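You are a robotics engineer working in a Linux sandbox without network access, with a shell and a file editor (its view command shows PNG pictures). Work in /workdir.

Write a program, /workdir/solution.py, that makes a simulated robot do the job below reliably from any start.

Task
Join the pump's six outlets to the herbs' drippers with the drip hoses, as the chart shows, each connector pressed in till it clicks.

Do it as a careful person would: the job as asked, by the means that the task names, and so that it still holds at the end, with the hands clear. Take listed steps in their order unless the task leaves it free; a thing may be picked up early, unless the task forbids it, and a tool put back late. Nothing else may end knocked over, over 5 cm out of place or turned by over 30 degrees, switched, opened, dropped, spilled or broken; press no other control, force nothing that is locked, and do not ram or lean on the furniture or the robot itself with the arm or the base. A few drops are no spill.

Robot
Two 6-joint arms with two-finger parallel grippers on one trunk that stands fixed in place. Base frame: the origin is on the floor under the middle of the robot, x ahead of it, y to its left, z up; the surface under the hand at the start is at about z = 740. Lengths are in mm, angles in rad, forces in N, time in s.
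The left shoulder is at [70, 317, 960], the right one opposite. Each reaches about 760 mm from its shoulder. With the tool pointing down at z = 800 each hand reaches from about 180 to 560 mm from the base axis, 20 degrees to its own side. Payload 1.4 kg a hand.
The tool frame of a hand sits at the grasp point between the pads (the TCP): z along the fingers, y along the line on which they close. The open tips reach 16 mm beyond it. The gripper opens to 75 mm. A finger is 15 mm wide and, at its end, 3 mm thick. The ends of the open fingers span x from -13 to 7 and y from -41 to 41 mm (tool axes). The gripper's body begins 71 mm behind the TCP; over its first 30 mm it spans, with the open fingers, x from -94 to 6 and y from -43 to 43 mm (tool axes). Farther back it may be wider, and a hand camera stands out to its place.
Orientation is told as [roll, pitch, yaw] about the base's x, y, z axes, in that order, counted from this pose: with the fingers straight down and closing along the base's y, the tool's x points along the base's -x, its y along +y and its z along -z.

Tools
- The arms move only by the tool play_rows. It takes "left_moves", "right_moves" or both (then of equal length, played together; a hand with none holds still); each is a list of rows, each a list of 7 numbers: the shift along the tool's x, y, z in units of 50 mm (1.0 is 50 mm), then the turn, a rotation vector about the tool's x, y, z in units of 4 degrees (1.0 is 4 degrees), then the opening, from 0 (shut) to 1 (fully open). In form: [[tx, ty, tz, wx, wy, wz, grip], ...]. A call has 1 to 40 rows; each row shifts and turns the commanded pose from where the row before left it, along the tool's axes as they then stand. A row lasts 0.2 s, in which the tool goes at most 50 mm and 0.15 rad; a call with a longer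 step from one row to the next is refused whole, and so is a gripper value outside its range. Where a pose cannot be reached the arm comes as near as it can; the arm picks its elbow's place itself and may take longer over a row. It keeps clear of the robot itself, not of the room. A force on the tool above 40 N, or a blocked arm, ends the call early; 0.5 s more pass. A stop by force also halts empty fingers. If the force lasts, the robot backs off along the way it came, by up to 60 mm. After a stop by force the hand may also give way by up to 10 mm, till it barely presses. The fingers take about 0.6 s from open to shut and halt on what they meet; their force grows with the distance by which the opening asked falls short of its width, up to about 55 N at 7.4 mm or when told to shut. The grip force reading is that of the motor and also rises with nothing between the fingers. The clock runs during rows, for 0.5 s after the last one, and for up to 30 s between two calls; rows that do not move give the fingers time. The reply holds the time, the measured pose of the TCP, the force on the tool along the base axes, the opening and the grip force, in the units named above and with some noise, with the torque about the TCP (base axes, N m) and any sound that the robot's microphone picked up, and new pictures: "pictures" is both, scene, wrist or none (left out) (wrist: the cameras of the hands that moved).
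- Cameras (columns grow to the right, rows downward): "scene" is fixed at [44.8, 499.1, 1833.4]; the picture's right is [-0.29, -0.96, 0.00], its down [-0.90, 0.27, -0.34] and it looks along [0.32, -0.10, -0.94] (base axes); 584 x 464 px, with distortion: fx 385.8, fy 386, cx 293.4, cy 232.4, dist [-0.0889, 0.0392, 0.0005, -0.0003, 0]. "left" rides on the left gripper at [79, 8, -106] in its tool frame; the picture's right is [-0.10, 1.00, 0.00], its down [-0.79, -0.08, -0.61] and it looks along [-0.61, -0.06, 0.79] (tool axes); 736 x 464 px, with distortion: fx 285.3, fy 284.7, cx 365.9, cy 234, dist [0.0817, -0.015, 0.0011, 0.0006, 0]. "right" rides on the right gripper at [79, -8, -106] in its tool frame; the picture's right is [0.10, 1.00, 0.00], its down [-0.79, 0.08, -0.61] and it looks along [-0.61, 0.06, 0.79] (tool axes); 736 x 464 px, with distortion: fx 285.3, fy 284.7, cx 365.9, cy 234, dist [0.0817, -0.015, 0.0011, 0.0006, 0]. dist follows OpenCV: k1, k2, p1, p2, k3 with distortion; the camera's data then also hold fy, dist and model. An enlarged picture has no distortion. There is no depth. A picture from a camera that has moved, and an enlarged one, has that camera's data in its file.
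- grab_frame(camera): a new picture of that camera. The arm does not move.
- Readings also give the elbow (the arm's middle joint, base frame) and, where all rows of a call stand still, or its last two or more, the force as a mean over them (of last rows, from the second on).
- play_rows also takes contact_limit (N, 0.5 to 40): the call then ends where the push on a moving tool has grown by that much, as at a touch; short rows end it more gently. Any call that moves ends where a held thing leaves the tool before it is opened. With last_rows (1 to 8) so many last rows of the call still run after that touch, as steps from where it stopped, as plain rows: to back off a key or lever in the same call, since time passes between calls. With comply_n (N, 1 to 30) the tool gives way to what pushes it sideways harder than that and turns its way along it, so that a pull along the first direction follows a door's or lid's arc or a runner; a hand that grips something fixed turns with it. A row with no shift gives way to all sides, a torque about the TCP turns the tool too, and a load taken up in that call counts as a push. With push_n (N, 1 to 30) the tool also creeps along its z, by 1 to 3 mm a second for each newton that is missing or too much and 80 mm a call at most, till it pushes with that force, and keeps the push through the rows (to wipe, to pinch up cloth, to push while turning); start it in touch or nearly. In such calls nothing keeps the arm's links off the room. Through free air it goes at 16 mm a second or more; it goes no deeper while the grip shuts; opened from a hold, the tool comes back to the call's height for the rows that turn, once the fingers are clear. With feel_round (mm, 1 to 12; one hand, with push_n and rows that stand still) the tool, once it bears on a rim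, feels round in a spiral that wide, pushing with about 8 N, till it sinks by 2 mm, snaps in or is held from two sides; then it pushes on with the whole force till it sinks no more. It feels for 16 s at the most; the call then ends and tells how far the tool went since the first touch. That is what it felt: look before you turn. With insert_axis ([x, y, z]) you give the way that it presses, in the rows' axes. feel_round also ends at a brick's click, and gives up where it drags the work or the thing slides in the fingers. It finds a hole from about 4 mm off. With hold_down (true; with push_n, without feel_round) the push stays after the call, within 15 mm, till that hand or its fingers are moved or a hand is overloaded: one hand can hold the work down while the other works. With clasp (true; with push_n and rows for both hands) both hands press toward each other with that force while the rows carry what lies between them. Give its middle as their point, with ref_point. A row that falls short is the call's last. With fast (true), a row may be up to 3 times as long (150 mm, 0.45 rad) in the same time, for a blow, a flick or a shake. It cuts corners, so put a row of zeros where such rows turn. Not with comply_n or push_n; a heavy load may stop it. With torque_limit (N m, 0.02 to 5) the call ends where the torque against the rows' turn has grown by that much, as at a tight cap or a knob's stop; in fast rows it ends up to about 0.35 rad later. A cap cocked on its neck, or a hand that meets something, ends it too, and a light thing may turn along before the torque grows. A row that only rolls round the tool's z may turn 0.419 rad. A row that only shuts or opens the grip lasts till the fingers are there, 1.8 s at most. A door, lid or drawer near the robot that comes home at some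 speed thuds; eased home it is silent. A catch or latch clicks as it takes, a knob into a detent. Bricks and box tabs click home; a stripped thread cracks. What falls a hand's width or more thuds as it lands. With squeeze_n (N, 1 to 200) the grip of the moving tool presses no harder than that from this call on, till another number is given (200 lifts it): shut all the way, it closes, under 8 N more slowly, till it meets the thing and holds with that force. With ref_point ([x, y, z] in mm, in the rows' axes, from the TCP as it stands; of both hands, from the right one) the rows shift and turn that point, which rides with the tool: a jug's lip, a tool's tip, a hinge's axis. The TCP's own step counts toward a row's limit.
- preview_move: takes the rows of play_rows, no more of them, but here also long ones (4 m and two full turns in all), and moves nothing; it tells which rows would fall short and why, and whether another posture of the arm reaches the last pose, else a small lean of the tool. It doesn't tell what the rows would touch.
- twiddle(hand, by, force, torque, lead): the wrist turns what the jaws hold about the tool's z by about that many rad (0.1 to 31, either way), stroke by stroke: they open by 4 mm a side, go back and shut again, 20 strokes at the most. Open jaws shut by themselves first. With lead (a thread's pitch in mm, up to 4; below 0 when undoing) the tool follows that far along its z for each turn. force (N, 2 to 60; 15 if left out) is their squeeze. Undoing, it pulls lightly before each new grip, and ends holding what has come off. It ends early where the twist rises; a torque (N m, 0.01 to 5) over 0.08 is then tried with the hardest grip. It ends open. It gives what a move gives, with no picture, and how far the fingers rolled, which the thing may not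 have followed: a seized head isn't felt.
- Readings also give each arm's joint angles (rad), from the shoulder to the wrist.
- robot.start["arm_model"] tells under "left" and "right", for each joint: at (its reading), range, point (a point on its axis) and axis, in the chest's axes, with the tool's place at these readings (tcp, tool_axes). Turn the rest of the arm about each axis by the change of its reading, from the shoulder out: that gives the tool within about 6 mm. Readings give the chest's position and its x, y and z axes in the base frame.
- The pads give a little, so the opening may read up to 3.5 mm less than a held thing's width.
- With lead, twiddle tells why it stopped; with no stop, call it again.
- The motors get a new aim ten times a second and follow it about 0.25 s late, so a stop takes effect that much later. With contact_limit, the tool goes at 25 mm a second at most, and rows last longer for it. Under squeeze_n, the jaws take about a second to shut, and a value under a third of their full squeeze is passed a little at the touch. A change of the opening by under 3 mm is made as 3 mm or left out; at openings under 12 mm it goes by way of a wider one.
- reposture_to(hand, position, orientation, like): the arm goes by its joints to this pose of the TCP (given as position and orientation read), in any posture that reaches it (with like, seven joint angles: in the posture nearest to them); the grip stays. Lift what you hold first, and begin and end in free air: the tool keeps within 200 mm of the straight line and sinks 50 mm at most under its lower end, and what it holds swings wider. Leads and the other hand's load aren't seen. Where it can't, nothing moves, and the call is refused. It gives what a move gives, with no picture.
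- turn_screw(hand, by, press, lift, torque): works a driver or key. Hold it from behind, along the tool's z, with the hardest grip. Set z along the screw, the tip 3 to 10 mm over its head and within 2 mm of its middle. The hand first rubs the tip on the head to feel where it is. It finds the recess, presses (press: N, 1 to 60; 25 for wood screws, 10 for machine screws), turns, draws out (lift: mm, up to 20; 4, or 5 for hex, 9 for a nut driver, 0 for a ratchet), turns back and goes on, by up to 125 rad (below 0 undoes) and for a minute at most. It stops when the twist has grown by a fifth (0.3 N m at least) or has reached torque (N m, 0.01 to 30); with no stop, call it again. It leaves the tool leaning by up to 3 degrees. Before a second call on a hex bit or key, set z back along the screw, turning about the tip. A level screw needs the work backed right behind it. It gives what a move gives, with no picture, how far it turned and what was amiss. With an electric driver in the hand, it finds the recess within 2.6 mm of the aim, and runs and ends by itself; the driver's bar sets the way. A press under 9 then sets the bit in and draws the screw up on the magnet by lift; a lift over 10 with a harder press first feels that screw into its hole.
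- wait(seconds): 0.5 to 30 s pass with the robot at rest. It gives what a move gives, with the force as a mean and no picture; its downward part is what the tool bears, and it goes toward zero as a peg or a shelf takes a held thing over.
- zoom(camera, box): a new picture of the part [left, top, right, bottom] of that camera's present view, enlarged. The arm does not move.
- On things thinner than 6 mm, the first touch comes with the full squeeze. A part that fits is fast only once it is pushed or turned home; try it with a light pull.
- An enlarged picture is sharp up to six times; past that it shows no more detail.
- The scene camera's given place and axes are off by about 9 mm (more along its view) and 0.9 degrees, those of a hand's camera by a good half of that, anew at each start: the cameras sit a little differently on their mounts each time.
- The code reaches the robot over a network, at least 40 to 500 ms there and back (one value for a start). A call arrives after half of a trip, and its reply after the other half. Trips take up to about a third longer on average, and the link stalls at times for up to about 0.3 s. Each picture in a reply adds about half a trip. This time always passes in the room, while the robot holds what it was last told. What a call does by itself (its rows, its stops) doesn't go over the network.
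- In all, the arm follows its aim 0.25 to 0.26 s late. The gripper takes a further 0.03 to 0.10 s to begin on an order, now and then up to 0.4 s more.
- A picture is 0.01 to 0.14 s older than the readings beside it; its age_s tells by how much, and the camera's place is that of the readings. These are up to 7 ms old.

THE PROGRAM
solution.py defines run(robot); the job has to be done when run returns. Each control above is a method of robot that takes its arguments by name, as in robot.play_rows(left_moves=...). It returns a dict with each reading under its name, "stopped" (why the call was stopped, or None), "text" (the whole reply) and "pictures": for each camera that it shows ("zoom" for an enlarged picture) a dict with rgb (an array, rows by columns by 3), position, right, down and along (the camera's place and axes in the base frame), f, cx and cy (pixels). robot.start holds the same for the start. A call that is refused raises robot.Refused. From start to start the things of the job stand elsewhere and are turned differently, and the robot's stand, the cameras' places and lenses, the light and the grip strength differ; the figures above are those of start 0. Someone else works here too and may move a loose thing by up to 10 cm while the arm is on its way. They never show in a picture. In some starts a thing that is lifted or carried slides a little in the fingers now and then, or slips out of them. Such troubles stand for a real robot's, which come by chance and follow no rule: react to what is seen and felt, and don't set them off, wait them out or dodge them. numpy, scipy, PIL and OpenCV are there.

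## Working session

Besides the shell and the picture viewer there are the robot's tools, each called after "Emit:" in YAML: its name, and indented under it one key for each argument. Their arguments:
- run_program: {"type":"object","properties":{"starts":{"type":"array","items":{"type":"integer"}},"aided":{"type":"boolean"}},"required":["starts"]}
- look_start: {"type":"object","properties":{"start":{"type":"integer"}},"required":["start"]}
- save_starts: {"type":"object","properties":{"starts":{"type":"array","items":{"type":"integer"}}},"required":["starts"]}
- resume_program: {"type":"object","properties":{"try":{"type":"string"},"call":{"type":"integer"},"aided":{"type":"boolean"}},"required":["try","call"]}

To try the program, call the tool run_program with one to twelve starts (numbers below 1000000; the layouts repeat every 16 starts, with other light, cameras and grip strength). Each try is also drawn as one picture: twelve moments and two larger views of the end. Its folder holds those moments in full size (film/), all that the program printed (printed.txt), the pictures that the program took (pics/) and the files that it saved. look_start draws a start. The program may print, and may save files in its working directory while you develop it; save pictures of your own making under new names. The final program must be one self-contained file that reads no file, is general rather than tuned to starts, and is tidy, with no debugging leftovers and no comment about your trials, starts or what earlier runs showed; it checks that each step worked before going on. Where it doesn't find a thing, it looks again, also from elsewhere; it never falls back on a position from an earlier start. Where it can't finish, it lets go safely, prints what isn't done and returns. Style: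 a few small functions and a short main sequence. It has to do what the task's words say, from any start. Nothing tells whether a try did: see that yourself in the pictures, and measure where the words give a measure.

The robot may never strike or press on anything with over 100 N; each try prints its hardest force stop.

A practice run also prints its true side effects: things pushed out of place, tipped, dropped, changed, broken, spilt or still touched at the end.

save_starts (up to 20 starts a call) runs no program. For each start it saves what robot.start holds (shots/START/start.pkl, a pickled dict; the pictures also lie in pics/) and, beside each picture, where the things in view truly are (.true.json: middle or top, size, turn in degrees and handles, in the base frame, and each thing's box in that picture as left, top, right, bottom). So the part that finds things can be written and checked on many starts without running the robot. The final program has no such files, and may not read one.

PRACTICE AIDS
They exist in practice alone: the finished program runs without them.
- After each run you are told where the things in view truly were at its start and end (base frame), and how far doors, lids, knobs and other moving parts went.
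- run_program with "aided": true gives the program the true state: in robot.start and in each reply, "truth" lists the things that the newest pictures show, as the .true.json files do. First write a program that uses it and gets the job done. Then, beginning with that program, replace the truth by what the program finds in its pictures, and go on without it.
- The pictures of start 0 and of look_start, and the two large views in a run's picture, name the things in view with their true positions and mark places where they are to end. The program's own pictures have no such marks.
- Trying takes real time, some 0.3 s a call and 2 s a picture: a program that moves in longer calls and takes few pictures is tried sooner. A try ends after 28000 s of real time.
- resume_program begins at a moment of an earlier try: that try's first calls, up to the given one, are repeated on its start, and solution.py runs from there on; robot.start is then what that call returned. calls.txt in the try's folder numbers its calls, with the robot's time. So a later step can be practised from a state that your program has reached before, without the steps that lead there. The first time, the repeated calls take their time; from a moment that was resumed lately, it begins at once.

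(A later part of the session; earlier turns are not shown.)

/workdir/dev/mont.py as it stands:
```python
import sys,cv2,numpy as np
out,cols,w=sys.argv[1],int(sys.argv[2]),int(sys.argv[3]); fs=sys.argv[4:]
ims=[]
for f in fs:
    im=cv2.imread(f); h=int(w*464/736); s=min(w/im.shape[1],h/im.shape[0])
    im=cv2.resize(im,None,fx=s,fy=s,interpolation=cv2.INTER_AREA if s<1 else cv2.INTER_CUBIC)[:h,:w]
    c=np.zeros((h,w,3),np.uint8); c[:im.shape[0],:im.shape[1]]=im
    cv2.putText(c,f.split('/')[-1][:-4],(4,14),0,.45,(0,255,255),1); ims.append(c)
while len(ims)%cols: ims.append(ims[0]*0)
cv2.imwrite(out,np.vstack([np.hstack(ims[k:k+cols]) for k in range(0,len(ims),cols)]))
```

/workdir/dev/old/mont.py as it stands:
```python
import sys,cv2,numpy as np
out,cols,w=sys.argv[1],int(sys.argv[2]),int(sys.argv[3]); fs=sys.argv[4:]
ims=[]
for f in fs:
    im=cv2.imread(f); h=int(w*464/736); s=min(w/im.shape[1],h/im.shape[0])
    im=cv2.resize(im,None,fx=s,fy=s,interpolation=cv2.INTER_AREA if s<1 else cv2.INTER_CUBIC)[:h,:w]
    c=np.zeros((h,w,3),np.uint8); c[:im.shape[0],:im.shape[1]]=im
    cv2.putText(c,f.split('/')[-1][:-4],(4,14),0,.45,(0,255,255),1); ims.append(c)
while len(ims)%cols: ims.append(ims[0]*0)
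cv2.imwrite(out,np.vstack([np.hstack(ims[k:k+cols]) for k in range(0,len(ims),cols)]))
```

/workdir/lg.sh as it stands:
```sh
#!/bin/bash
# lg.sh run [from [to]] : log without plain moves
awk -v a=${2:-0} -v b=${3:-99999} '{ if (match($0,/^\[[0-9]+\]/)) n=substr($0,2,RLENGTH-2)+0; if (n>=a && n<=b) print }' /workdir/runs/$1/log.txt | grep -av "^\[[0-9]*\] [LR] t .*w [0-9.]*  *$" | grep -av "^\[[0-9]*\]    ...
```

```bash
cd /workdir; for s in 291 354 355 371; do echo "== $s"; grep -E "TROUBLE|JOINED|landing|seen|option" runs/052_start$s/log.txt | cut -c1-170 | awk 'NR<=70'; done | head -230
```

```text
== 291
[217] option (array([ 352.22, -139.36,  756.2 ]), array([-0.98, -0.22, -0.04]), -24) 0.1372334570931878
[233] option (array([ 341.5 , -101.21,  756.32]), array([-0.96, -0.26, -0.03]), -24) 0.04657635945452883
[251] landing (array([ 325.  , -198.71,  740.  ]), 55) True
[255] seen (array([ 363.61, -174.45,  740.86]), array([-0.23, -0.97,  0.02])) 0.0 []
[342] JOINED 1 6
[345] option (array([ 504.64, -139.3 ,  768.23]), array([-0.99, -0.07, -0.08]), -32) 0.3
[362] option (array([ 507.52, -177.98,  767.05]), array([-0.99, -0.08, -0.07]), -32) 0.3
[362] option (array([ 532.2 , -205.59,  770.58]), array([-0.99, -0.14, -0.08]), -32) 0.29265815
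[362] option (array([ 612.24, -199.09,  762.18]), array([-0.66, -0.75,  0.  ]), -32) -0.60828155
[362] option (array([ 622.66, -198.19,  752.04]), array([-0.8 , -0.6 ,  0.03]), -32) -1.3527675
[362] option (array([ 634.35, -194.68,  744.02]), array([-0.85, -0.53,  0.03]), -32) -2.500436
[380] landing (array([ 340.  , -178.71,  740.  ]), 55) False
[384] seen (array([ 322.94, -221.18,  745.49]), array([-0.72, -0.69, -0.08])) 7.059488e-05 []
[506] JOINED 4 8
[509] option (array([ 529.67, -205.75,  772.39]), array([-0.99, -0.14, -0.1 ]), -32) 0.3
[514] option (array([ 596.06, -201.73,  772.66]), array([-0.7 , -0.71, -0.03]), -32) 0.117433816
[532] option (array([ 627.9 , -183.33,  762.82]), array([ 0.69,  0.73, -0.01]), -32) -1.7329566540748527
[532] option (array([ 642.67, -183.82,  754.92]), array([0.91, 0.41, 0.  ]), -32) -2.513072121149787
[553] landing (array([ 325.  , -178.71,  740.  ]), 55) False
[557] seen (array([ 361.77, -201.08,  752.19]), array([-0.57, -0.81, -0.1 ])) 0.0024723895 []
[562] TROUBLE the second end does not lie free advance>take_second_end
[570] landing (array([ 385.  , -198.71,  740.  ]), 65) True
[574] seen (array([ 408.75, -205.83,  756.44]), array([-0.56, -0.82, -0.09])) 0.004641221 []
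[579] TROUBLE the second end does not lie free advance>take_second_end
[587] landing (array([ 325.  , -198.71,  740.  ]), 55) False
[591] seen (array([ 363.07, -220.03,  753.88]), array([-0.55, -0.83, -0.11])) 0.0017570282 []
[596] TROUBLE the second end does not lie free advance>take_second_end
[647] option (array([ 440.18, -157.42,  770.52]), array([-0.91, -0.4 , -0.06]), -32) 0.3
[663] option (array([575.59, -49.26, 758.7 ]), array([ 0.48,  0.88, -0.01]), -32) -6.795543944458265
[686] landing (array([ 325.  , -198.71,  740.  ]), 55) True
[694] TROUBLE the second end does not lie free advance>take_second_end
[702] landing (array([ 370.  , -198.71,  740.  ]), 65) False
[710] TROUBLE the second end does not lie free advance>take_second_end
[718] landing (array([ 325.  , -198.71,  740.  ]), 55) True
[726] TROUBLE the second end does not lie free advance>take_second_end
[777] option (array([438.65, -42.94, 766.41]), array([-0.63,  0.78,  0.  ]), -24) -0.0018328090805886238
[806] option (array([ 463.35, -158.07,  763.2 ]), array([-0.59, -0.81,  0.02]), -32) 0.3
[823] option (array([ 572.96, -104.74,  771.79]), array([ 0.78, -0.62,  0.03]), -32) -0.3620058886779578
[844] landing (array([ 325.  , -198.71,  740.  ]), 55) False
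[852] TROUBLE the second end does not lie free advance>take_second_end
[860] landing (array([ 370.  , -198.71,  740.  ]), 65) True
[868] TROUBLE the second end does not lie free advance>take_second_end
[876] landing (array([ 325.  , -198.71,  740.  ]), 55) False
[880] seen (array([ 386.08, -126.11,  745.77]), array([-1.  , -0.07, -0.04])) 0.0096189445 []
[884] TROUBLE the second end does not lie free advance>take_second_end
[934] option (array([432.09, -18.55, 768.35]), array([-0.92,  0.39, -0.03]), -32) 0.3
[969] landing (array([ 325.  , -198.71,  740.  ]), 55) False
[973] seen (array([ 389.94, -157.03,  761.25]), array([-0.66, -0.74, -0.12])) 0.042931885 []
[977] TROUBLE the second end does not lie free advance>take_second_end
[985] landing (array([ 370.  , -198.71,  740.  ]), 65) True
[989] seen (array([ 413.  , -151.23,  762.13]), array([-0.64, -0.75, -0.14])) 0.04933327 []
[993] TROUBLE the second end does not lie free advance>take_second_end
[1001] landing (array([ 325.  , -178.71,  740.  ]), 55) False
[1005] seen (array([ 383.84, -139.47,  757.92]), array([-0.67, -0.74, -0.12])) 0.060457453 []
[1009] TROUBLE the second end does not lie free advance>take_second_end
[1060] option (array([482.22, -69.57, 771.93]), array([-0.87, -0.48, -0.09]), -32) 0.3
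[1077] option (array([524.53, -91.91, 772.69]), array([-0.99,  0.12, -0.05]), -32) 0.3
[1099] landing (array([ 325.  , -198.71,  740.  ]), 55) False
[1107] TROUBLE the second end does not lie free advance>take_second_end
[1115] landing (array([ 370.  , -198.71,  740.  ]), 65) True
[1123] TROUBLE the second end does not lie free advance>take_second_end
[1131] landing (array([ 325.  , -178.71,  740.  ]), 55) False
[1139] TROUBLE the second end does not lie free advance>take_second_end
[1190] option (array([ 455.42, -150.34,  771.98]), array([-0.98, -0.16, -0.09]), -32) 0.29974902
[1195] option (array([ 502.8 , -224.72,  754.01]), array([ 0.98,  0.2 , -0.04]), -32) -1.0598262813952628
[1224] option (array([ 458.33, -131.07,  773.06]), array([-0.87, -0.48, -0.08]), -32) 0.28812438
[1229] option (array([ 534.33, -184.59,  758.24]), array([ 0.84,  0.54, -0.02]), -32) -0.8304832426253479
[1258] option (array([ 455.09, -146.36,  776.27]), array([-0.92, -0.39, -0.09]), -32) 0.3
[1263] option (array([ 521.22, -199.38,  759.01]), array([ 0.79,  0.61, -0.03]), -32) -0.7481348985281078
[1292] option (array([ 455.38, -127.41,  768.11]), array([-0.93, -0.35, -0.09]), -32) 0.3
== 354
[162] option (array([284.89, -42.59, 746.38]), array([-1.  ,  0.07, -0.01]), -24) -0.5674822778751186
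[162] option (array([282.71, -82.41, 745.39]), array([-1.  ,  0.09, -0.01]), -24) -0.5872630284588808
[190] option (array([ 527.13, -116.36,  752.87]), array([-0.9 , -0.43, -0.05]), -32) 0.3
[206] option (array([408.  , -89.  , 751.66]), array([-0.94, -0.33, -0.03]), -32) 0.3
[206] option (array([ 425.92, -131.24,  759.96]), array([-0.93, -0.36, -0.08]), -32) 0.29363862
[206] option (array([472.98, -89.75, 762.21]), array([-0.99,  0.1 , -0.07]), -32) 0.29480737
[206] option (array([524.07, -72.54, 770.59]), array([0.58, 0.81, 0.01]), -32) -1.9303331618292097
[228] landing (array([ 300.  , -160.91,  740.  ]), 65) True
[232] seen (array([268.45, -63.01, 734.45]), array([-0.92,  0.4 , -0.01])) 0.0014871988 [(132, 0), (163, 0)]
[234] seen (array([265.46, -64.19, 734.73]), array([-0.96,  0.28,  0.  ])) 0.0058342745 [(134, 0), (165, 0)]
[236] seen (array([263.78, -66.87, 734.5 ]), array([-1.  ,  0.01,  0.  ])) 0.0050914595 [(195, 0), (135, 0), (165, 0)]
[238] seen (array([305.05, -19.69, 733.39]), array([-0.85, -0.52,  0.03])) 0.0 [(183, 0), (165, 0), (119, 0), (164, 0)]
[238] TROUBLE there is no room to drag the hose advance>take_second_end>drag_on
[246] landing (array([ 330.  , -160.91,  740.  ]), 65) False
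[250] seen (array([ 319.16, -111.04,  736.63]), array([-0.96,  0.28,  0.  ])) 0.011585404 [(77, 0), (95, 1)]
[250] seen (array([ 408.44, -125.18,  733.85]), array([-0.89, -0.45, -0.04])) 0.048177868 [(33, 0), (20, 1)]
[252] seen (array([ 316.25, -111.71,  736.16]), array([-0.99,  0.16, -0.01])) 0.011623839 [(145, 0), (80, 0), (98, 1)]
[252] seen (array([ 424.63, -108.86,  738.51]), array([0.91, 0.41, 0.02])) 0.16961597 [(44, 0), (32, 0), (39, 1)]
[254] seen (array([ 316.96, -112.03,  735.34]), array([-0.97, -0.22,  0.01])) 0.0029265499 [(144, 0), (80, 1), (97, 1)]
[254] seen (array([ 400.51, -125.28,  741.17]), array([-0.95, -0.27, -0.14])) 0.006708867 [(73, 0), (31, 1), (21, 1)]
[254] seen (array([395.25, -85.04, 735.75]), array([-0.95, -0.3 ,  0.02])) 0.19989254 [(62, 0), (10, 1), (61, 1)]
[254] TROUBLE the second end does not lie free advance>take_second_end
[262] landing (array([ 300.  , -160.91,  740.  ]), 65) True
[266] seen (array([275.3 , -59.79, 733.89]), array([-0.8 ,  0.61, -0.02])) 0.0009577372 [(141, 0)]
[268] seen (array([271.35, -61.55, 734.13]), array([-0.87,  0.49, -0.01])) 0.005594252 [(124, 0), (144, 0)]
[270] seen (array([266.19, -64.66, 734.36]), array([-1.,  0., -0.])) 0.0023147278 [(191, 0), (128, 0), (147, 0)]
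[272] seen (array([303.41, -22.7 , 733.56]), array([-0.86, -0.51,  0.03])) 0.0 [(184, 0), (164, 0), (106, 0), (141, 0)]
[272] TROUBLE there is no room to drag the hose advance>take_second_end>drag_on
[324] option (array([ 415.17, -114.5 ,  759.65]), array([-0.98, -0.17, -0.09]), -32) 0.3
[329] option (array([409.67, -71.55, 752.26]), array([-0.98, -0.21, -0.03]), -32) 0.3
[345] option (array([404.66, -32.84, 748.41]), array([-0.81, -0.58,  0.03]), -32) 0.3
[345] option (array([475.46, -73.13, 756.41]), array([-0.99,  0.15, -0.04]), -32) -1.0477741
[345] option (array([475.4 , -46.46, 752.2 ]), array([ 0.95, -0.31, -0.01]), -32) -2.0883620303569765
[365] landing (array([ 345.  , -160.91,  740.  ]), 55) True
[369] seen (array([ 420.64, -200.98,  738.73]), array([-0.17, -0.98,  0.1 ])) 0.009895833 []
[454] JOINED 1 6
[457] option (array([473.05, -73.49, 758.53]), array([-0.98,  0.17, -0.07]), -32) 0.3
[473] option (array([429.13, -39.03, 745.69]), array([-0.71, -0.7 ,  0.05]), -32) 0.28331608
[473] option (array([496.98, -53.  , 754.38]), array([ 0.97, -0.24,  0.01]), -32) -0.49591842015038656
[492] landing (array([ 345.  , -160.91,  740.  ]), 55) True
[496] seen (array([ 276.75, -112.76,  736.74]), array([-0.86, -0.52,  0.03])) 0.0011977598 []
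[498] seen (array([ 276.84, -111.64,  735.81]), array([-0.86, -0.51,  0.02])) 0.0018582141 [(149, 0)]
[500] seen (array([ 283.45, -104.89,  735.15]), array([-0.86, -0.51,  0.02])) 0.0006753577 [(140, 0), (203, 0)]
[502] seen (array([308.21, -82.35, 733.24]), array([-0.68, -0.74,  0.03])) 0.0008267445 [(108, 1), (174, 0)]
[502] seen (array([400.35, -20.39, 731.78]), array([-0.89, -0.44,  0.14])) 0.022819402 [(24, 1), (90, 0)]
[502] TROUBLE the second end does not lie free advance>take_second_end
[510] landing (array([ 360.  , -160.91,  740.  ]), 65) False
[516] seen (array([312.07,  22.26, 730.37]), array([-0.85,  0.53, -0.02])) 0.0 [(186, 0)]
[518] seen (array([305.82,  20.92, 731.48]), array([-0.92,  0.4 , -0.01])) 0.0 [(102, 1), (191, 0)]
[518] seen (array([389.93,   0.01, 729.5 ]), array([-0.97, -0.22,  0.07])) 0.13704191 [(20, 1), (107, 0)]
[518] TROUBLE the second end does not lie free advance>take_second_end
[526] landing (array([ 330.  , -160.91,  740.  ]), 55) True
[530] seen (array([ 317.55, -185.73,  741.1 ]), array([-0.43, -0.9 , -0.07])) 0.0 []
[609] JOINED 4 8
[612] option (array([410.55,   4.19, 744.52]), array([-0.97, -0.26,  0.02]), -32) 0.3
[628] option (array([492.28, -46.11, 758.17]), array([ 0.94, -0.35,  0.04]), -24) -0.3925128097272021
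[648] landing (array([ 330.  , -160.91,  740.  ]), 55) False
[652] seen (array([ 410.82, -137.74,  744.35]), array([ 0.19, -0.97, -0.15])) 0.0077709276 []
[657] TROUBLE the second end does not lie free advance>take_second_end
[665] landing (array([ 330.  , -160.91,  740.  ]), 65) True
[669] seen (array([ 352.16, -113.82,  741.57]), array([-0.93, -0.36, -0.12])) 0.0057228915 []
[671] seen (array([356.21, -99.51, 740.65]), array([-0.89, -0.44, -0.12])) 0.006862607 []
[673] seen (array([363.49, -70.53, 740.98]), array([-0.91, -0.41, -0.11])) 0.008292546 []
[678] TROUBLE the right hand fell short advance>take_second_end>pick_pin>rise>line>route>play
[687] landing (array([ 345.  , -160.91,  740.  ]), 55) False
[691] seen (array([ 412.65, -125.12,  752.09]), array([0.45, 0.88, 0.13])) 0.07119337 []
[693] seen (array([ 409.95, -130.99,  750.65]), array([-0.51, -0.85, -0.15])) 0.010127228 []
[698] TROUBLE the second end does not lie free advance>take_second_end
[752] option (array([416.49, -98.15, 760.08]), array([-0.93, -0.35,  0.01]), -32) 0.074355245
[757] TROUBLE a connector is not where it was advance>fetch>take_first_end>pick_pin>reach_down>track
== 355
[204] option (array([ 354.2 , -137.26,  756.14]), array([-0.98, -0.21, -0.03]), -24) 0.15622078377117476
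[220] option (array([344.01, -98.49, 754.27]), array([-0.98, -0.21, -0.02]), -24) 0.05258666329468893
[242] landing (array([ 325.  , -199.08,  740.  ]), 55) True
[246] seen (array([ 366.52, -169.66,  736.78]), array([-0.22, -0.98, -0.01])) 0.0 []
[331] JOINED 1 6
[334] option (array([ 517.82, -177.28,  761.19]), array([-1.  , -0.03, -0.03]), -32) 0.3
[350] option (array([ 532.97, -210.35,  769.48]), array([-0.96, -0.27, -0.08]), -32) 0.3
[350] option (array([ 512.31, -137.23,  766.28]), array([-1.  , -0.01, -0.04]), -32) 0.3
[350] option (array([ 606.78, -170.1 ,  770.05]), array([-0.64, -0.77, -0.03]), -32) -1.1327543
[368] landing (array([ 325.  , -199.08,  740.  ]), 55) False
[372] seen (array([ 333.75, -194.24,  737.63]), array([-0.37, -0.93, -0.03])) 0.0 []
[454] JOINED 4 8
[457] option (array([ 526.34, -222.35,  767.23]), array([-0.79, -0.61, -0.05]), -32) 0.3
[472] option (array([ 636.58, -165.51,  745.24]), array([ 0.2 , -0.98, -0.  ]), -32) -0.3985739827156067
[472] option (array([ 594.78, -161.87,  777.76]), array([-0.13, -0.99, -0.01]), -32) -0.830440741257942
[472] option (array([ 613.59, -159.55,  761.87]), array([-0.03, -1.  ,  0.01]), -32) -0.8721166133880616
[472] option (array([ 604.11, -159.57,  770.96]), array([-0.12, -0.99, -0.  ]), -32) -0.997759747505188
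[472] option (array([ 628.89, -154.22,  747.78]), array([-0.22, -0.97,  0.01]), -32) -1.838670301437378
[490] landing (array([ 325.  , -179.08,  740.  ]), 55) True
[494] seen (array([ 385.49, -132.53,  746.77]), array([ 0.16, -0.99,  0.01])) 0.0 []
[496] seen (array([ 396.79, -114.02,  743.74]), array([ 0.28, -0.96,  0.01])) 0.0 []
[498] seen (array([405.28, -91.07, 741.65]), array([ 0.22, -0.98,  0.01])) 0.0 []
[514] TROUBLE the right hand fell short advance>take_second_end>pick_pin>settle>play
[523] landing (array([ 385.  , -199.08,  740.  ]), 65) False
[527] seen (array([ 396.7 , -191.87,  747.01]), array([-0.7 , -0.7 , -0.11])) 0.0 []
[568] TROUBLE a socket is not to be seen advance>plug_first_end>plug_in>find_hole>hover
[580] TROUBLE a socket is not to be seen advance>plug_first_end>plug_in>find_hole>hover
[592] TROUBLE a socket is not to be seen advance>plug_first_end>plug_in>find_hole>hover
[603] landing (array([ 370.  , -199.08,  740.  ]), 65) True
[607] seen (array([ 367.45, -272.14,  752.55]), array([-0.05, -1.  , -0.05])) 1.0 []
[609] seen (array([ 373.89, -257.27,  751.69]), array([-0.02, -1.  , -0.08])) 0.72384065 []
[611] seen (array([ 382.84, -233.86,  753.31]), array([-0.01, -1.  , -0.09])) 0.0058538844 []
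[616] TROUBLE the second end does not lie free advance>take_second_end
[625] landing (array([ 325.  , -199.08,  740.  ]), 55) False
[629] seen (array([ 285.98, -243.85,  745.04]), array([-0.36, -0.93, -0.06])) 1.0 []
[631] seen (array([ 300.23, -232.49,  746.46]), array([-0.26, -0.96, -0.1 ])) 0.6623486 []
[633] seen (array([ 319.1 , -214.74,  748.3 ]), array([-0.23, -0.97, -0.11])) 0.0026527988 []
[638] TROUBLE the second end does not lie free advance>take_second_end
[647] landing (array([ 370.  , -199.08,  740.  ]), 65) True
[651] seen (array([ 371.09, -267.36,  752.83]), array([-0.06, -1.  , -0.05])) 0.9925201 []
[653] seen (array([ 374.  , -256.98,  751.21]), array([-0.  , -1.  , -0.08])) 0.63606066 []
[655] seen (array([ 382.96, -232.01,  752.75]), array([-0.03, -1.  , -0.08])) 0.0037250565 []
[660] TROUBLE the second end does not lie free advance>take_second_end
[676] option (array([ 356.39, -181.95,  754.74]), array([-0.27, -0.96,  0.01]), -32) 0.3
[691] option (array([ 380.31, -119.13,  754.71]), array([ 0.92, -0.4 ,  0.01]), -32) -1.9042664483432925
[715] landing (array([ 340.  , -179.08,  740.  ]), 55) False
[719] seen (array([ 422.03, -172.57,  757.59]), array([0.83, 0.54, 0.14])) 0.0 []
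[721] seen (array([ 417.04, -168.94,  759.3 ]), array([0.73, 0.68, 0.12])) 0.11491434 []
[723] seen (array([ 414.07, -163.49,  757.77]), array([0.64, 0.76, 0.11])) 0.09904461 []
[725] seen (array([ 437.25, -142.63,  746.71]), array([0.98, 0.18, 0.03])) 0.0 []
[725] TROUBLE there is no room to drag the hose advance>take_second_end>drag_on
[733] landing (array([ 385.  , -199.08,  740.  ]), 65) True
[737] seen (array([ 435.87, -193.34,  753.48]), array([0.76, 0.64, 0.06])) 0.017389087 []
[739] seen (array([ 430.08, -191.36,  754.89]), array([0.67, 0.74, 0.08])) 0.065483026 []
[741] seen (array([ 434.67, -182.99,  745.35]), array([0.7 , 0.71, 0.02])) 0.0 []
[743] seen (array([ 456.54, -157.42,  750.84]), array([0.96, 0.28, 0.03])) 0.0 []
[743] TROUBLE the second end does not lie free advance>take_second_end
[751] landing (array([ 325.  , -199.08,  740.  ]), 55) False
[755] seen (array([ 342.87, -203.34,  746.29]), array([-1.  , -0.  ,  0.06])) 0.0 []
[757] seen (array([ 354.23, -171.94,  744.23]), array([-0.65,  0.76, -0.01])) 0.000103539154 []
[759] seen (array([ 367.36, -161.72,  746.82]), array([-0.42,  0.91, -0.01])) 0.00026747616 []
[761] seen (array([ 419.74, -106.5 ,  746.93]), array([-0.69,  0.72, -0.03])) 0.0 []
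[761] TROUBLE there is no room to drag the hose advance>take_second_end>drag_on
[810] option (array([454.94, -46.5 , 764.37]), array([ 0.22, -0.97,  0.01]), -32) 0.29165414
[825] option (array([ 484.1 , -127.13,  761.2 ]), array([-0.65, -0.76, -0.03]), -32) 0.3
[849] landing (array([ 325.  , -199.08,  740.  ]), 55) False
[853] seen (array([ 366.51, -254.33,  748.82]), array([-0.92,  0.39, -0.03])) 0.009801707 []
[855] seen (array([ 380.68, -229.88,  748.46]), array([-0.92,  0.39, -0.03])) 0.010543738 []
[857] seen (array([ 396.48, -202.81,  747.66]), array([-0.92,  0.4 , -0.02])) 0.009328721 []
[859] seen (array([ 429.34, -151.87,  748.85]), array([-0.91,  0.41,  0.  ])) 0.004203533 []
== 371
[201] option (array([ 350.7 , -138.71,  759.29]), array([-0.98, -0.19, -0.03]), -24) 0.11257043020004116
[218] option (array([ 340.94, -100.49,  758.9 ]), array([-0.97, -0.23, -0.02]), -24) 0.029014968497140775
[240] landing (array([ 325.  , -197.81,  740.  ]), 55) True
[244] seen (array([ 364.55, -171.52,  740.04]), array([-0.23, -0.97,  0.02])) 0.0 []
[342] JOINED 1 6
[345] option (array([ 511.92, -138.53,  761.98]), array([-1.  , -0.04, -0.02]), -32) 0.3
[361] option (array([ 519.49, -205.72,  778.17]), array([-0.99, -0.09, -0.09]), -32) 0.3
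[361] option (array([ 510.53, -178.74,  764.51]), array([-1.  , -0.04, -0.02]), -32) 0.3
[361] option (array([ 597.39, -198.82,  765.76]), array([-0.68, -0.73, -0.01]), -32) -0.69155216
[361] option (array([ 582.84, -199.48,  773.93]), array([-0.74, -0.67, -0.05]), -32) -1.0059032
[361] option (array([ 630.81, -184.84,  751.73]), array([ 0.88,  0.47, -0.03]), -32) -1.9782916587374628
[361] option (array([ 648.19, -192.89,  736.33]), array([ 0.96,  0.27, -0.07]), -32) -2.8054556639419004
[382] landing (array([ 325.  , -197.81,  740.  ]), 55) False
[386] seen (array([ 307.61, -241.38,  746.41]), array([-0.72, -0.69, -0.07])) 0.31709337 []
[388] seen (array([ 322.76, -232.96,  744.78]), array([-0.69, -0.72, -0.03])) 0.0 []
[467] JOINED 4 8
```

```bash
cd /workdir; cat dev/cp.py; W=170 ./lg.sh 052_start291 490 600 | head -60; python3 dev/cp.py 052_start291 3 520 509 514 532 557 d559 563 574 d576 580 591 d593 597
```

```text
import sys,glob,os
# cp.py run cols width call... : montage of the pictures taken at (or next after) these calls; dN = drawn
d,cols,w=sys.argv[1:4]; fs=[]
def table(d):
    R=f'/workdir/runs/{d}'
    calls=[int(l.split()[0]) for l in open(R+'/calls.txt') if l.split()[-1] in('zoom','grab_frame')]
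    P=sorted([f for f in glob.glob(R+'/pics/*.png') if not f.split('/')[-1].startswith('000')],key=lambda f:int(f.split('/')[-1].split('_')[0]))
    return dict(zip(calls[-len(P):],P))
os.system('rm -f /workdir/tmp/c_*')
for a in sys.argv[4:]:
    if ':' in a: s,a=a.split(':'); d=d.split('start')[0]+'start'+s
    if a[0]=='d': src=f'/workdir/runs/{d}/d{int(a[1:]):04d}.jpg'; n=a
    else: T=table(d); n=min(k for k in T if k>=int(a)); src=T[n]
    f=f'/workdir/tmp/c_{d.split("start")[1]}_{n}{src[-4:]}'; os.system(f'cp {src} {f}'); fs.append(f)
os.system(f'python3 /workdir/dev/mont.py /workdir/tmp/m.jpg {cols} {w} '+' '.join(fs))
[490] poke from [-0.32 -0.39 1.17] [0.6 0.1 0. ]
[496] poke to 8 15.0 [-2.4 0.5 12.1] 
[498] poke to 16 17.5 [-0.9 0.8 17.9] 
[499] L t 915.1 21 cmd [347.1 229.1 810.2] err [ 9.3 -0.3 3.8] [-0.1 -1.8 -0.2] F [ 0.7 -0.2 11.3] w 12.6 ['heard: snap']
[499] wiggled [ 0.7 -0.2 11.3] snap
[500] poke to 16 20.0 [ 0. 0. 16.7] snap
[502] poke rest 12.3 [-1.3 0.2 -2.5]
[506] JOINED 4 8
[509] lying (([ 529.67, -205.75, 772.39]), ([-0.99, -0.14, -0.1 ])) 0.0
[509] lying (([ 596.06, -201.73, 772.66]), ([-0.7 , -0.71, -0.03])) 0.01825662
[509] lying (([ 627.9 , -183.33, 762.82]), ([ 0.69, 0.73, -0.01])) 0.11284513
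[509] lying (([ 642.67, -183.82, 754.92]), ([0.91, 0.41, 0. ])) 0.1604002
[509] option (([ 529.67, -205.75, 772.39]), ([-0.99, -0.14, -0.1 ]), -32) 0.3
[511] fit [ 520.06 -227.53 758.26] [-0.94 -0.17 -0.28] moved [ -9.6 -21.78 -14.13] 0.92
[513] fit [ 518.3 -226.45 754.82] [-0.93 -0.16 -0.33] moved [-1.76 1.08 -3.45] 0.92
[514] option (([ 596.06, -201.73, 772.66]), ([-0.7 , -0.71, -0.03]), -32) 0.117433816
[516] fit [ 588.26 -224.83 751.54] [-0.66 -0.75 -0.09] moved [ -7.8 -23.1 -21.12] 0.74
[518] fit [ 580.23 -223.68 751.49] [-0.67 -0.74 -0.06] moved [-8.03 1.15 -0.06] 0.79
[525] fit [ 578.73 -220.97 752.34] [-0.65 -0.76 -0.04] moved [-1.5 2.71 0.86] 0.76
[530] clasp pin (([-4.39, 0.63, 17.22]), ([ 0.87, 0. , -0.49]))
[532] option (([ 627.9 , -183.33, 762.82]), ([ 0.69, 0.73, -0.01]), -32) -1.7329566540748527
[532] option (([ 642.67, -183.82, 754.92]), ([0.91, 0.41, 0. ]), -32) -2.513072121149787
[537] fit [393.23 -96.06 910.84] [-0.34 -0.67 -0.65] moved [ 2.38 3.95 -20.75] 0.84
[539] fit [ 393.65 -100.79 911.74] [-0.37 -0.71 -0.6 ] moved [ 0.42 -4.73 0.91] 0.79
[543] fit [ 394.7 -102.95 911.05] [-0.38 -0.7 -0.6 ] moved [ 1.05 -2.16 -0.69] 0.76
[546] fit [ 394.44 -103.41 910.81] [-0.38 -0.71 -0.59] moved [-0.26 -0.47 -0.24] 0.78
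[546] clasp rear (([ 4.16, 0.64, 25.91]), ([0.31, 0.01, 0.95]))
[553] landing (([ 325. , -178.71, 740. ]), 55) False
[557] seen (([ 361.77, -201.08, 752.19]), ([-0.57, -0.81, -0.1 ])) 0.0024723895 []
[559] fit [ 360.67 -171.29 750.92] [-0.57 -0.68 -0.47] moved [-1.09 29.79 -1.28] 0.92
[561] fit [ 356.41 -165.16 751.82] [-0.56 -0.66 -0.49] moved [-4.27 6.13 0.91] 0.9
[562] TROUBLE the second end does not lie free advance>take_second_end
[570] landing (([ 385. , -198.71, 740. ]), 65) True
[574] seen (([ 408.75, -205.83, 756.44]), ([-0.56, -0.82, -0.09])) 0.004641221 []
[576] fit [ 409.69 -180.77 750.44] [-0.52 -0.72 -0.46] moved [ 0.93 25.07 -6.01] 0.92
[578] fit [ 404.79 -174.86 750.53] [-0.52 -0.71 -0.47] moved [-4.9 5.9 0.09] 0.87
[579] TROUBLE the second end does not lie free advance>take_second_end
[587] landing (([ 325. , -198.71, 740. ]), 55) False
[591] seen (([ 363.07, -220.03, 753.88]), ([-0.55, -0.83, -0.11])) 0.0017570282 []
[593] fit [ 360.87 -195.33 749.34] [-0.53 -0.69 -0.49] moved [-2.2 24.69 -4.54] 0.89
[595] fit [ 356.69 -188.39 750.95] [-0.53 -0.69 -0.49] moved [-4.18 6.94 1.6 ] 0.91
[596] TROUBLE the second end does not lie free advance>take_second_end
```

View /workdir/tmp/m.jpg

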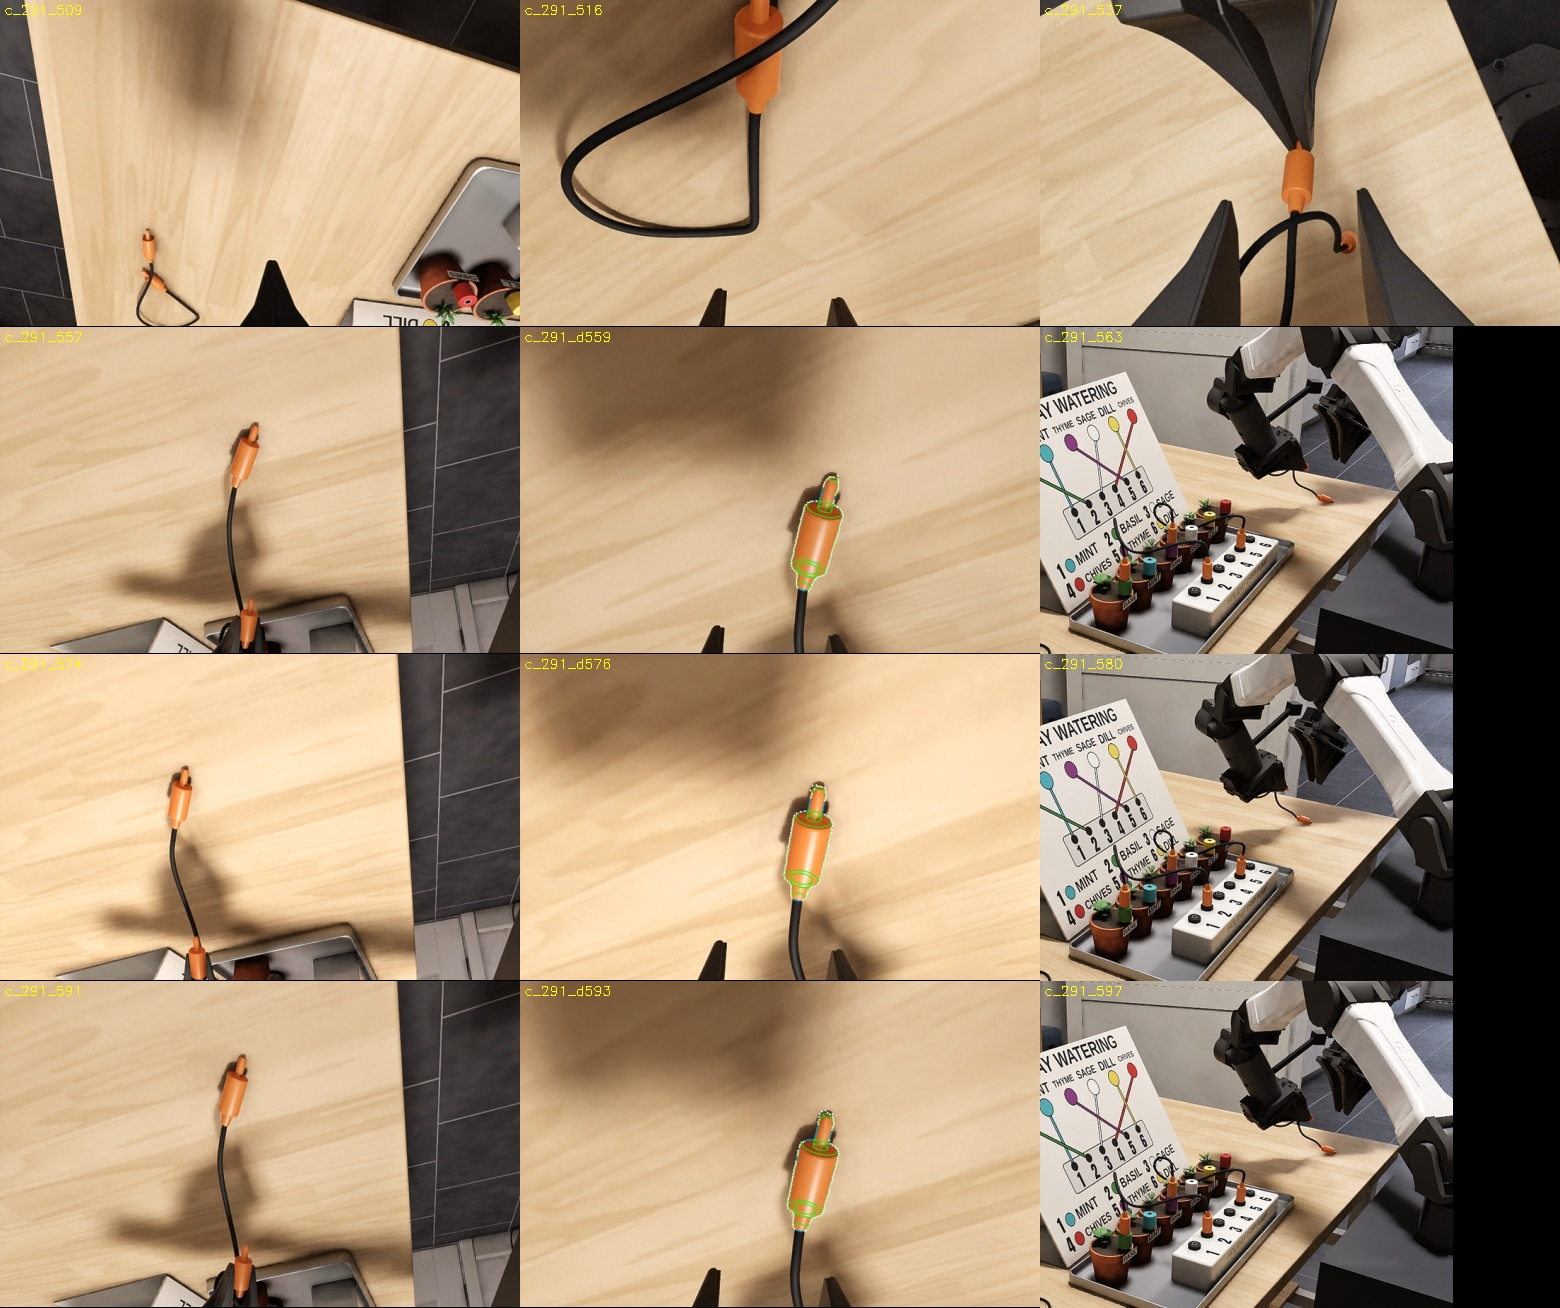

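```bash
cd /workdir; python3 dev/cp.py 052_start291 4 390 647 663 690 695 706 711 806 848 853 880 882 885 973 978 1060 1103 1108 1190 1224 1258
```

```text
(no output)
```

View /workdir/tmp/m.jpg

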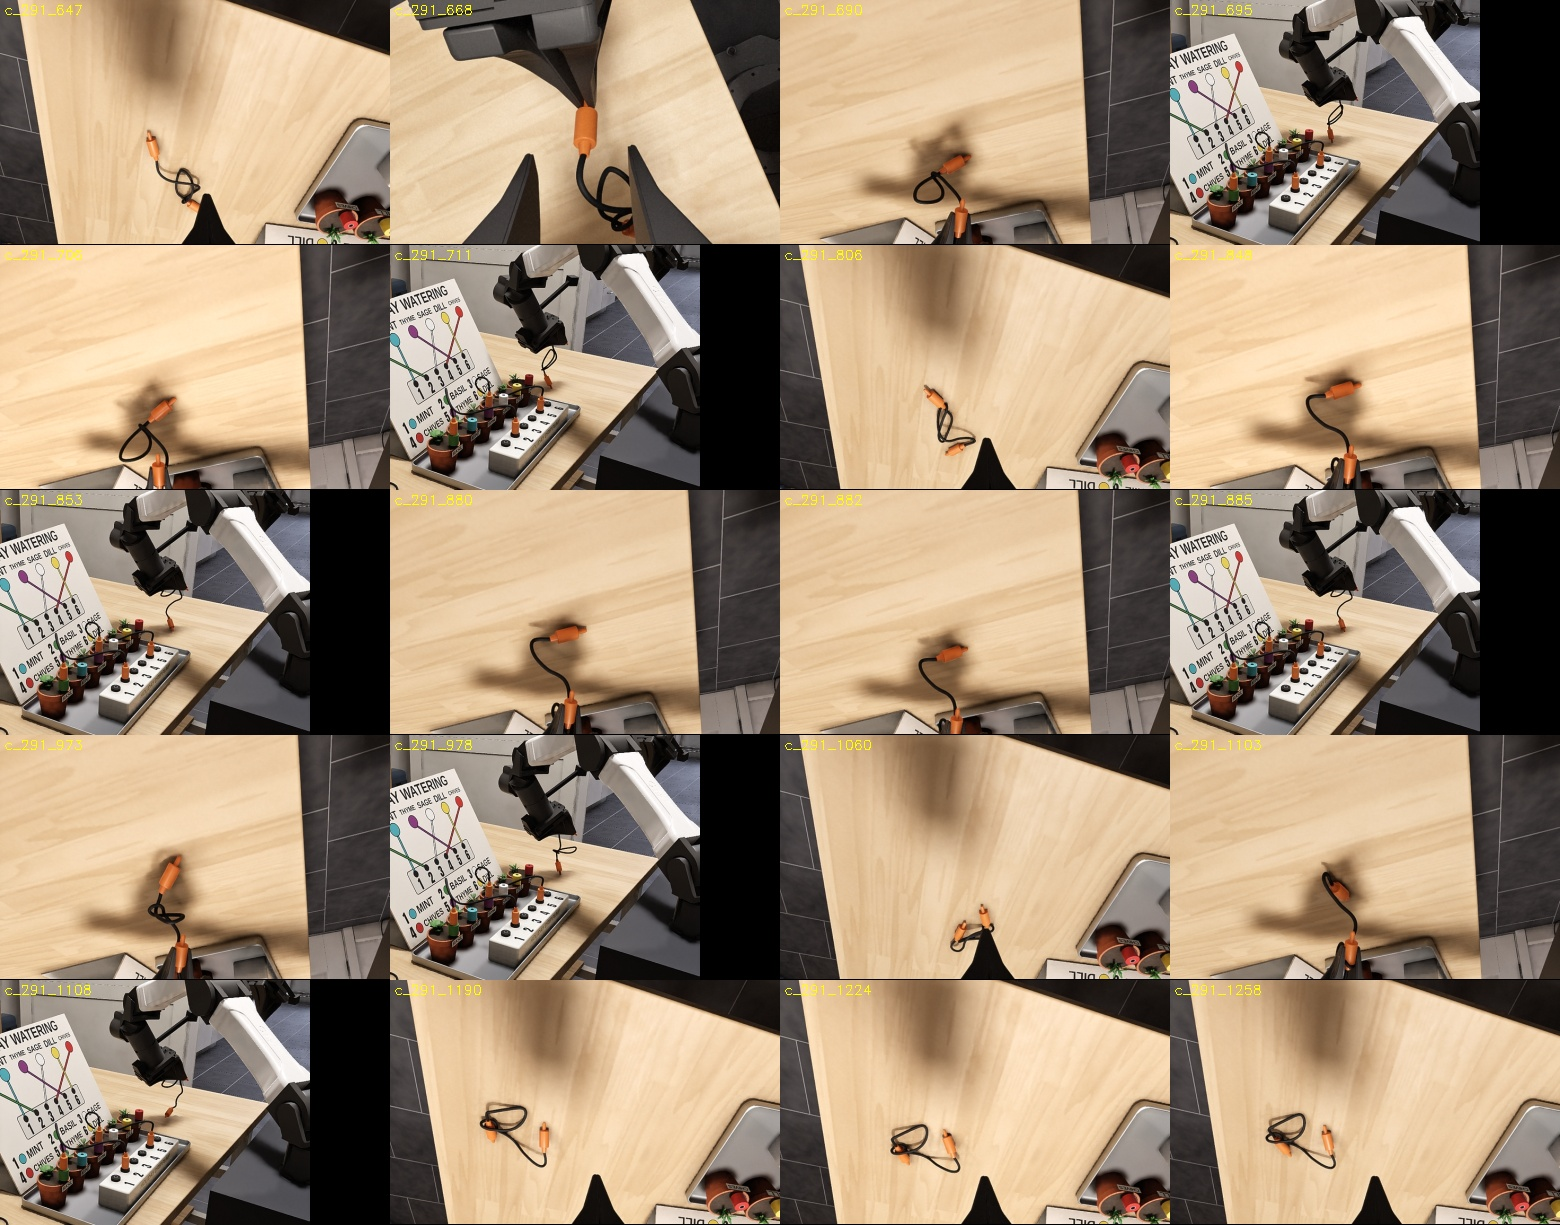

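```bash
cd /workdir; python3 dev/cp.py 052_start354 4 390 612 652 654 658 669 673 675 679 691 693 695 699 355:457 494 498 515 527 568 580 592 371:470 500 510 530; for s in 354 355 371; do echo == $s; grep -aE "TROUBLE|JOINED" runs/052_start$s/log.txt | cut -c1-110 | sed 's/advance>//' | head -24; done
```

```text
== 354
[238] TROUBLE there is no room to drag the hose take_second_end>drag_on
[254] TROUBLE the second end does not lie free take_second_end
[272] TROUBLE there is no room to drag the hose take_second_end>drag_on
[454] JOINED 1 6
[502] TROUBLE the second end does not lie free take_second_end
[518] TROUBLE the second end does not lie free take_second_end
[609] JOINED 4 8
[657] TROUBLE the second end does not lie free take_second_end
[678] TROUBLE the right hand fell short take_second_end>pick_pin>rise>line>route>play
[698] TROUBLE the second end does not lie free take_second_end
[757] TROUBLE a connector is not where it was fetch>take_first_end>pick_pin>reach_down>track
[806] TROUBLE the right hand missed the waist of a connector fetch>lift_any>pick_waist>clasp
[825] TROUBLE the right hand missed the waist of a connector fetch>lift_any>pick_waist>clasp
[908] TROUBLE there is no room to drag the hose take_second_end>drag_on
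[924] TROUBLE there is no room to drag the hose take_second_end>drag_on
[940] TROUBLE there is no room to drag the hose take_second_end>drag_on
[1034] TROUBLE there is no room to drag the hose take_second_end>drag_on
[1050] TROUBLE there is no room to drag the hose take_second_end>drag_on
[1066] TROUBLE there is no room to drag the hose take_second_end>drag_on
[1162] TROUBLE stopped in row 7 (left hand): the arm was blocked (forearm on something outside); the commanded
[1178] TROUBLE there is no room to drag the hose take_second_end>drag_on
[1194] TROUBLE the second end does not lie free take_second_end
[1289] TROUBLE there is no room to drag the hose take_second_end>drag_on
[1305] TROUBLE there is no room to drag the hose take_second_end>drag_on
== 355
[331] JOINED 1 6
[454] JOINED 4 8
[514] TROUBLE the right hand fell short take_second_end>pick_pin>settle>play
[568] TROUBLE a socket is not to be seen plug_first_end>plug_in>find_hole>hover
[580] TROUBLE a socket is not to be seen plug_first_end>plug_in>find_hole>hover
[592] TROUBLE a socket is not to be seen plug_first_end>plug_in>find_hole>hover
[616] TROUBLE the second end does not lie free take_second_end
[638] TROUBLE the second end does not lie free take_second_end
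[660] TROUBLE the second end does not lie free take_second_end
[725] TROUBLE there is no room to drag the hose take_second_end>drag_on
[743] TROUBLE the second end does not lie free take_second_end
[761] TROUBLE there is no room to drag the hose take_second_end>drag_on
[859] TROUBLE the second end does not lie free take_second_end
[877] TROUBLE there is no room to drag the hose take_second_end>drag_on
[895] TROUBLE there is no room to drag the hose take_second_end>drag_on
[997] TROUBLE there is no room to drag the hose take_second_end>drag_on
[1015] TROUBLE there is no room to drag the hose take_second_end>drag_on
[1033] TROUBLE there is no room to drag the hose take_second_end>drag_on
[1118] TROUBLE a connector is not where it was fetch>lift_any>pick_waist>reach_down>track
[1134] TROUBLE a connector is not where it was fetch>lift_any>pick_waist>reach_down>track
[1188] TROUBLE there is no room to drag the hose take_second_end>drag_on
[1204] TROUBLE there is no room to drag the hose take_second_end>drag_on
[1220] TROUBLE there is no room to drag the hose take_second_end>drag_on
[1317] TROUBLE there is no room to drag the hose take_second_end>drag_on
== 371
[342] JOINED 1 6
[467] JOINED 4 8
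[524] TROUBLE a connector is not where it was take_second_end>pick_pin>track
[569] TROUBLE a socket is not to be seen plug_first_end>plug_in>find_hole>hover
[603] TROUBLE a connector is not where it was plug_first_end>plug_in>track
[674] TROUBLE a socket is not to be seen plug_first_end>plug_in>find_hole>hover
[686] TROUBLE a socket is not to be seen plug_first_end>plug_in>find_hole>hover
[698] TROUBLE a socket is not to be seen plug_first_end>plug_in>find_hole>hover
[748] TROUBLE a socket is not to be seen plug_first_end>plug_in>find_hole>hover
[760] TROUBLE a socket is not to be seen plug_first_end>plug_in>find_hole>hover
[772] TROUBLE a socket is not to be seen plug_first_end>plug_in>find_hole>hover
[820] TROUBLE a socket is not to be seen plug_first_end>plug_in>find_hole>hover
[832] TROUBLE a socket is not to be seen plug_first_end>plug_in>find_hole>hover
[844] TROUBLE a socket is not to be seen plug_first_end>plug_in>find_hole>hover
[892] TROUBLE a socket is not to be seen plug_first_end>plug_in>find_hole>hover
[904] TROUBLE a socket is not to be seen plug_first_end>plug_in>find_hole>hover
[916] TROUBLE a socket is not to be seen plug_first_end>plug_in>find_hole>hover
[961] TROUBLE a socket is not to be seen plug_first_end>plug_in>find_hole>hover
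[973] TROUBLE a socket is not to be seen plug_first_end>plug_in>find_hole>hover
[985] TROUBLE a socket is not to be seen plug_first_end>plug_in>find_hole>hover
[1033] TROUBLE a socket is not to be seen plug_first_end>plug_in>find_hole>hover
[1045] TROUBLE a socket is not to be seen plug_first_end>plug_in>find_hole>hover
[1057] TROUBLE a socket is not to be seen plug_first_end>plug_in>find_hole>hover
[1102] TROUBLE a socket is not to be seen plug_first_end>plug_in>find_hole>hover
```

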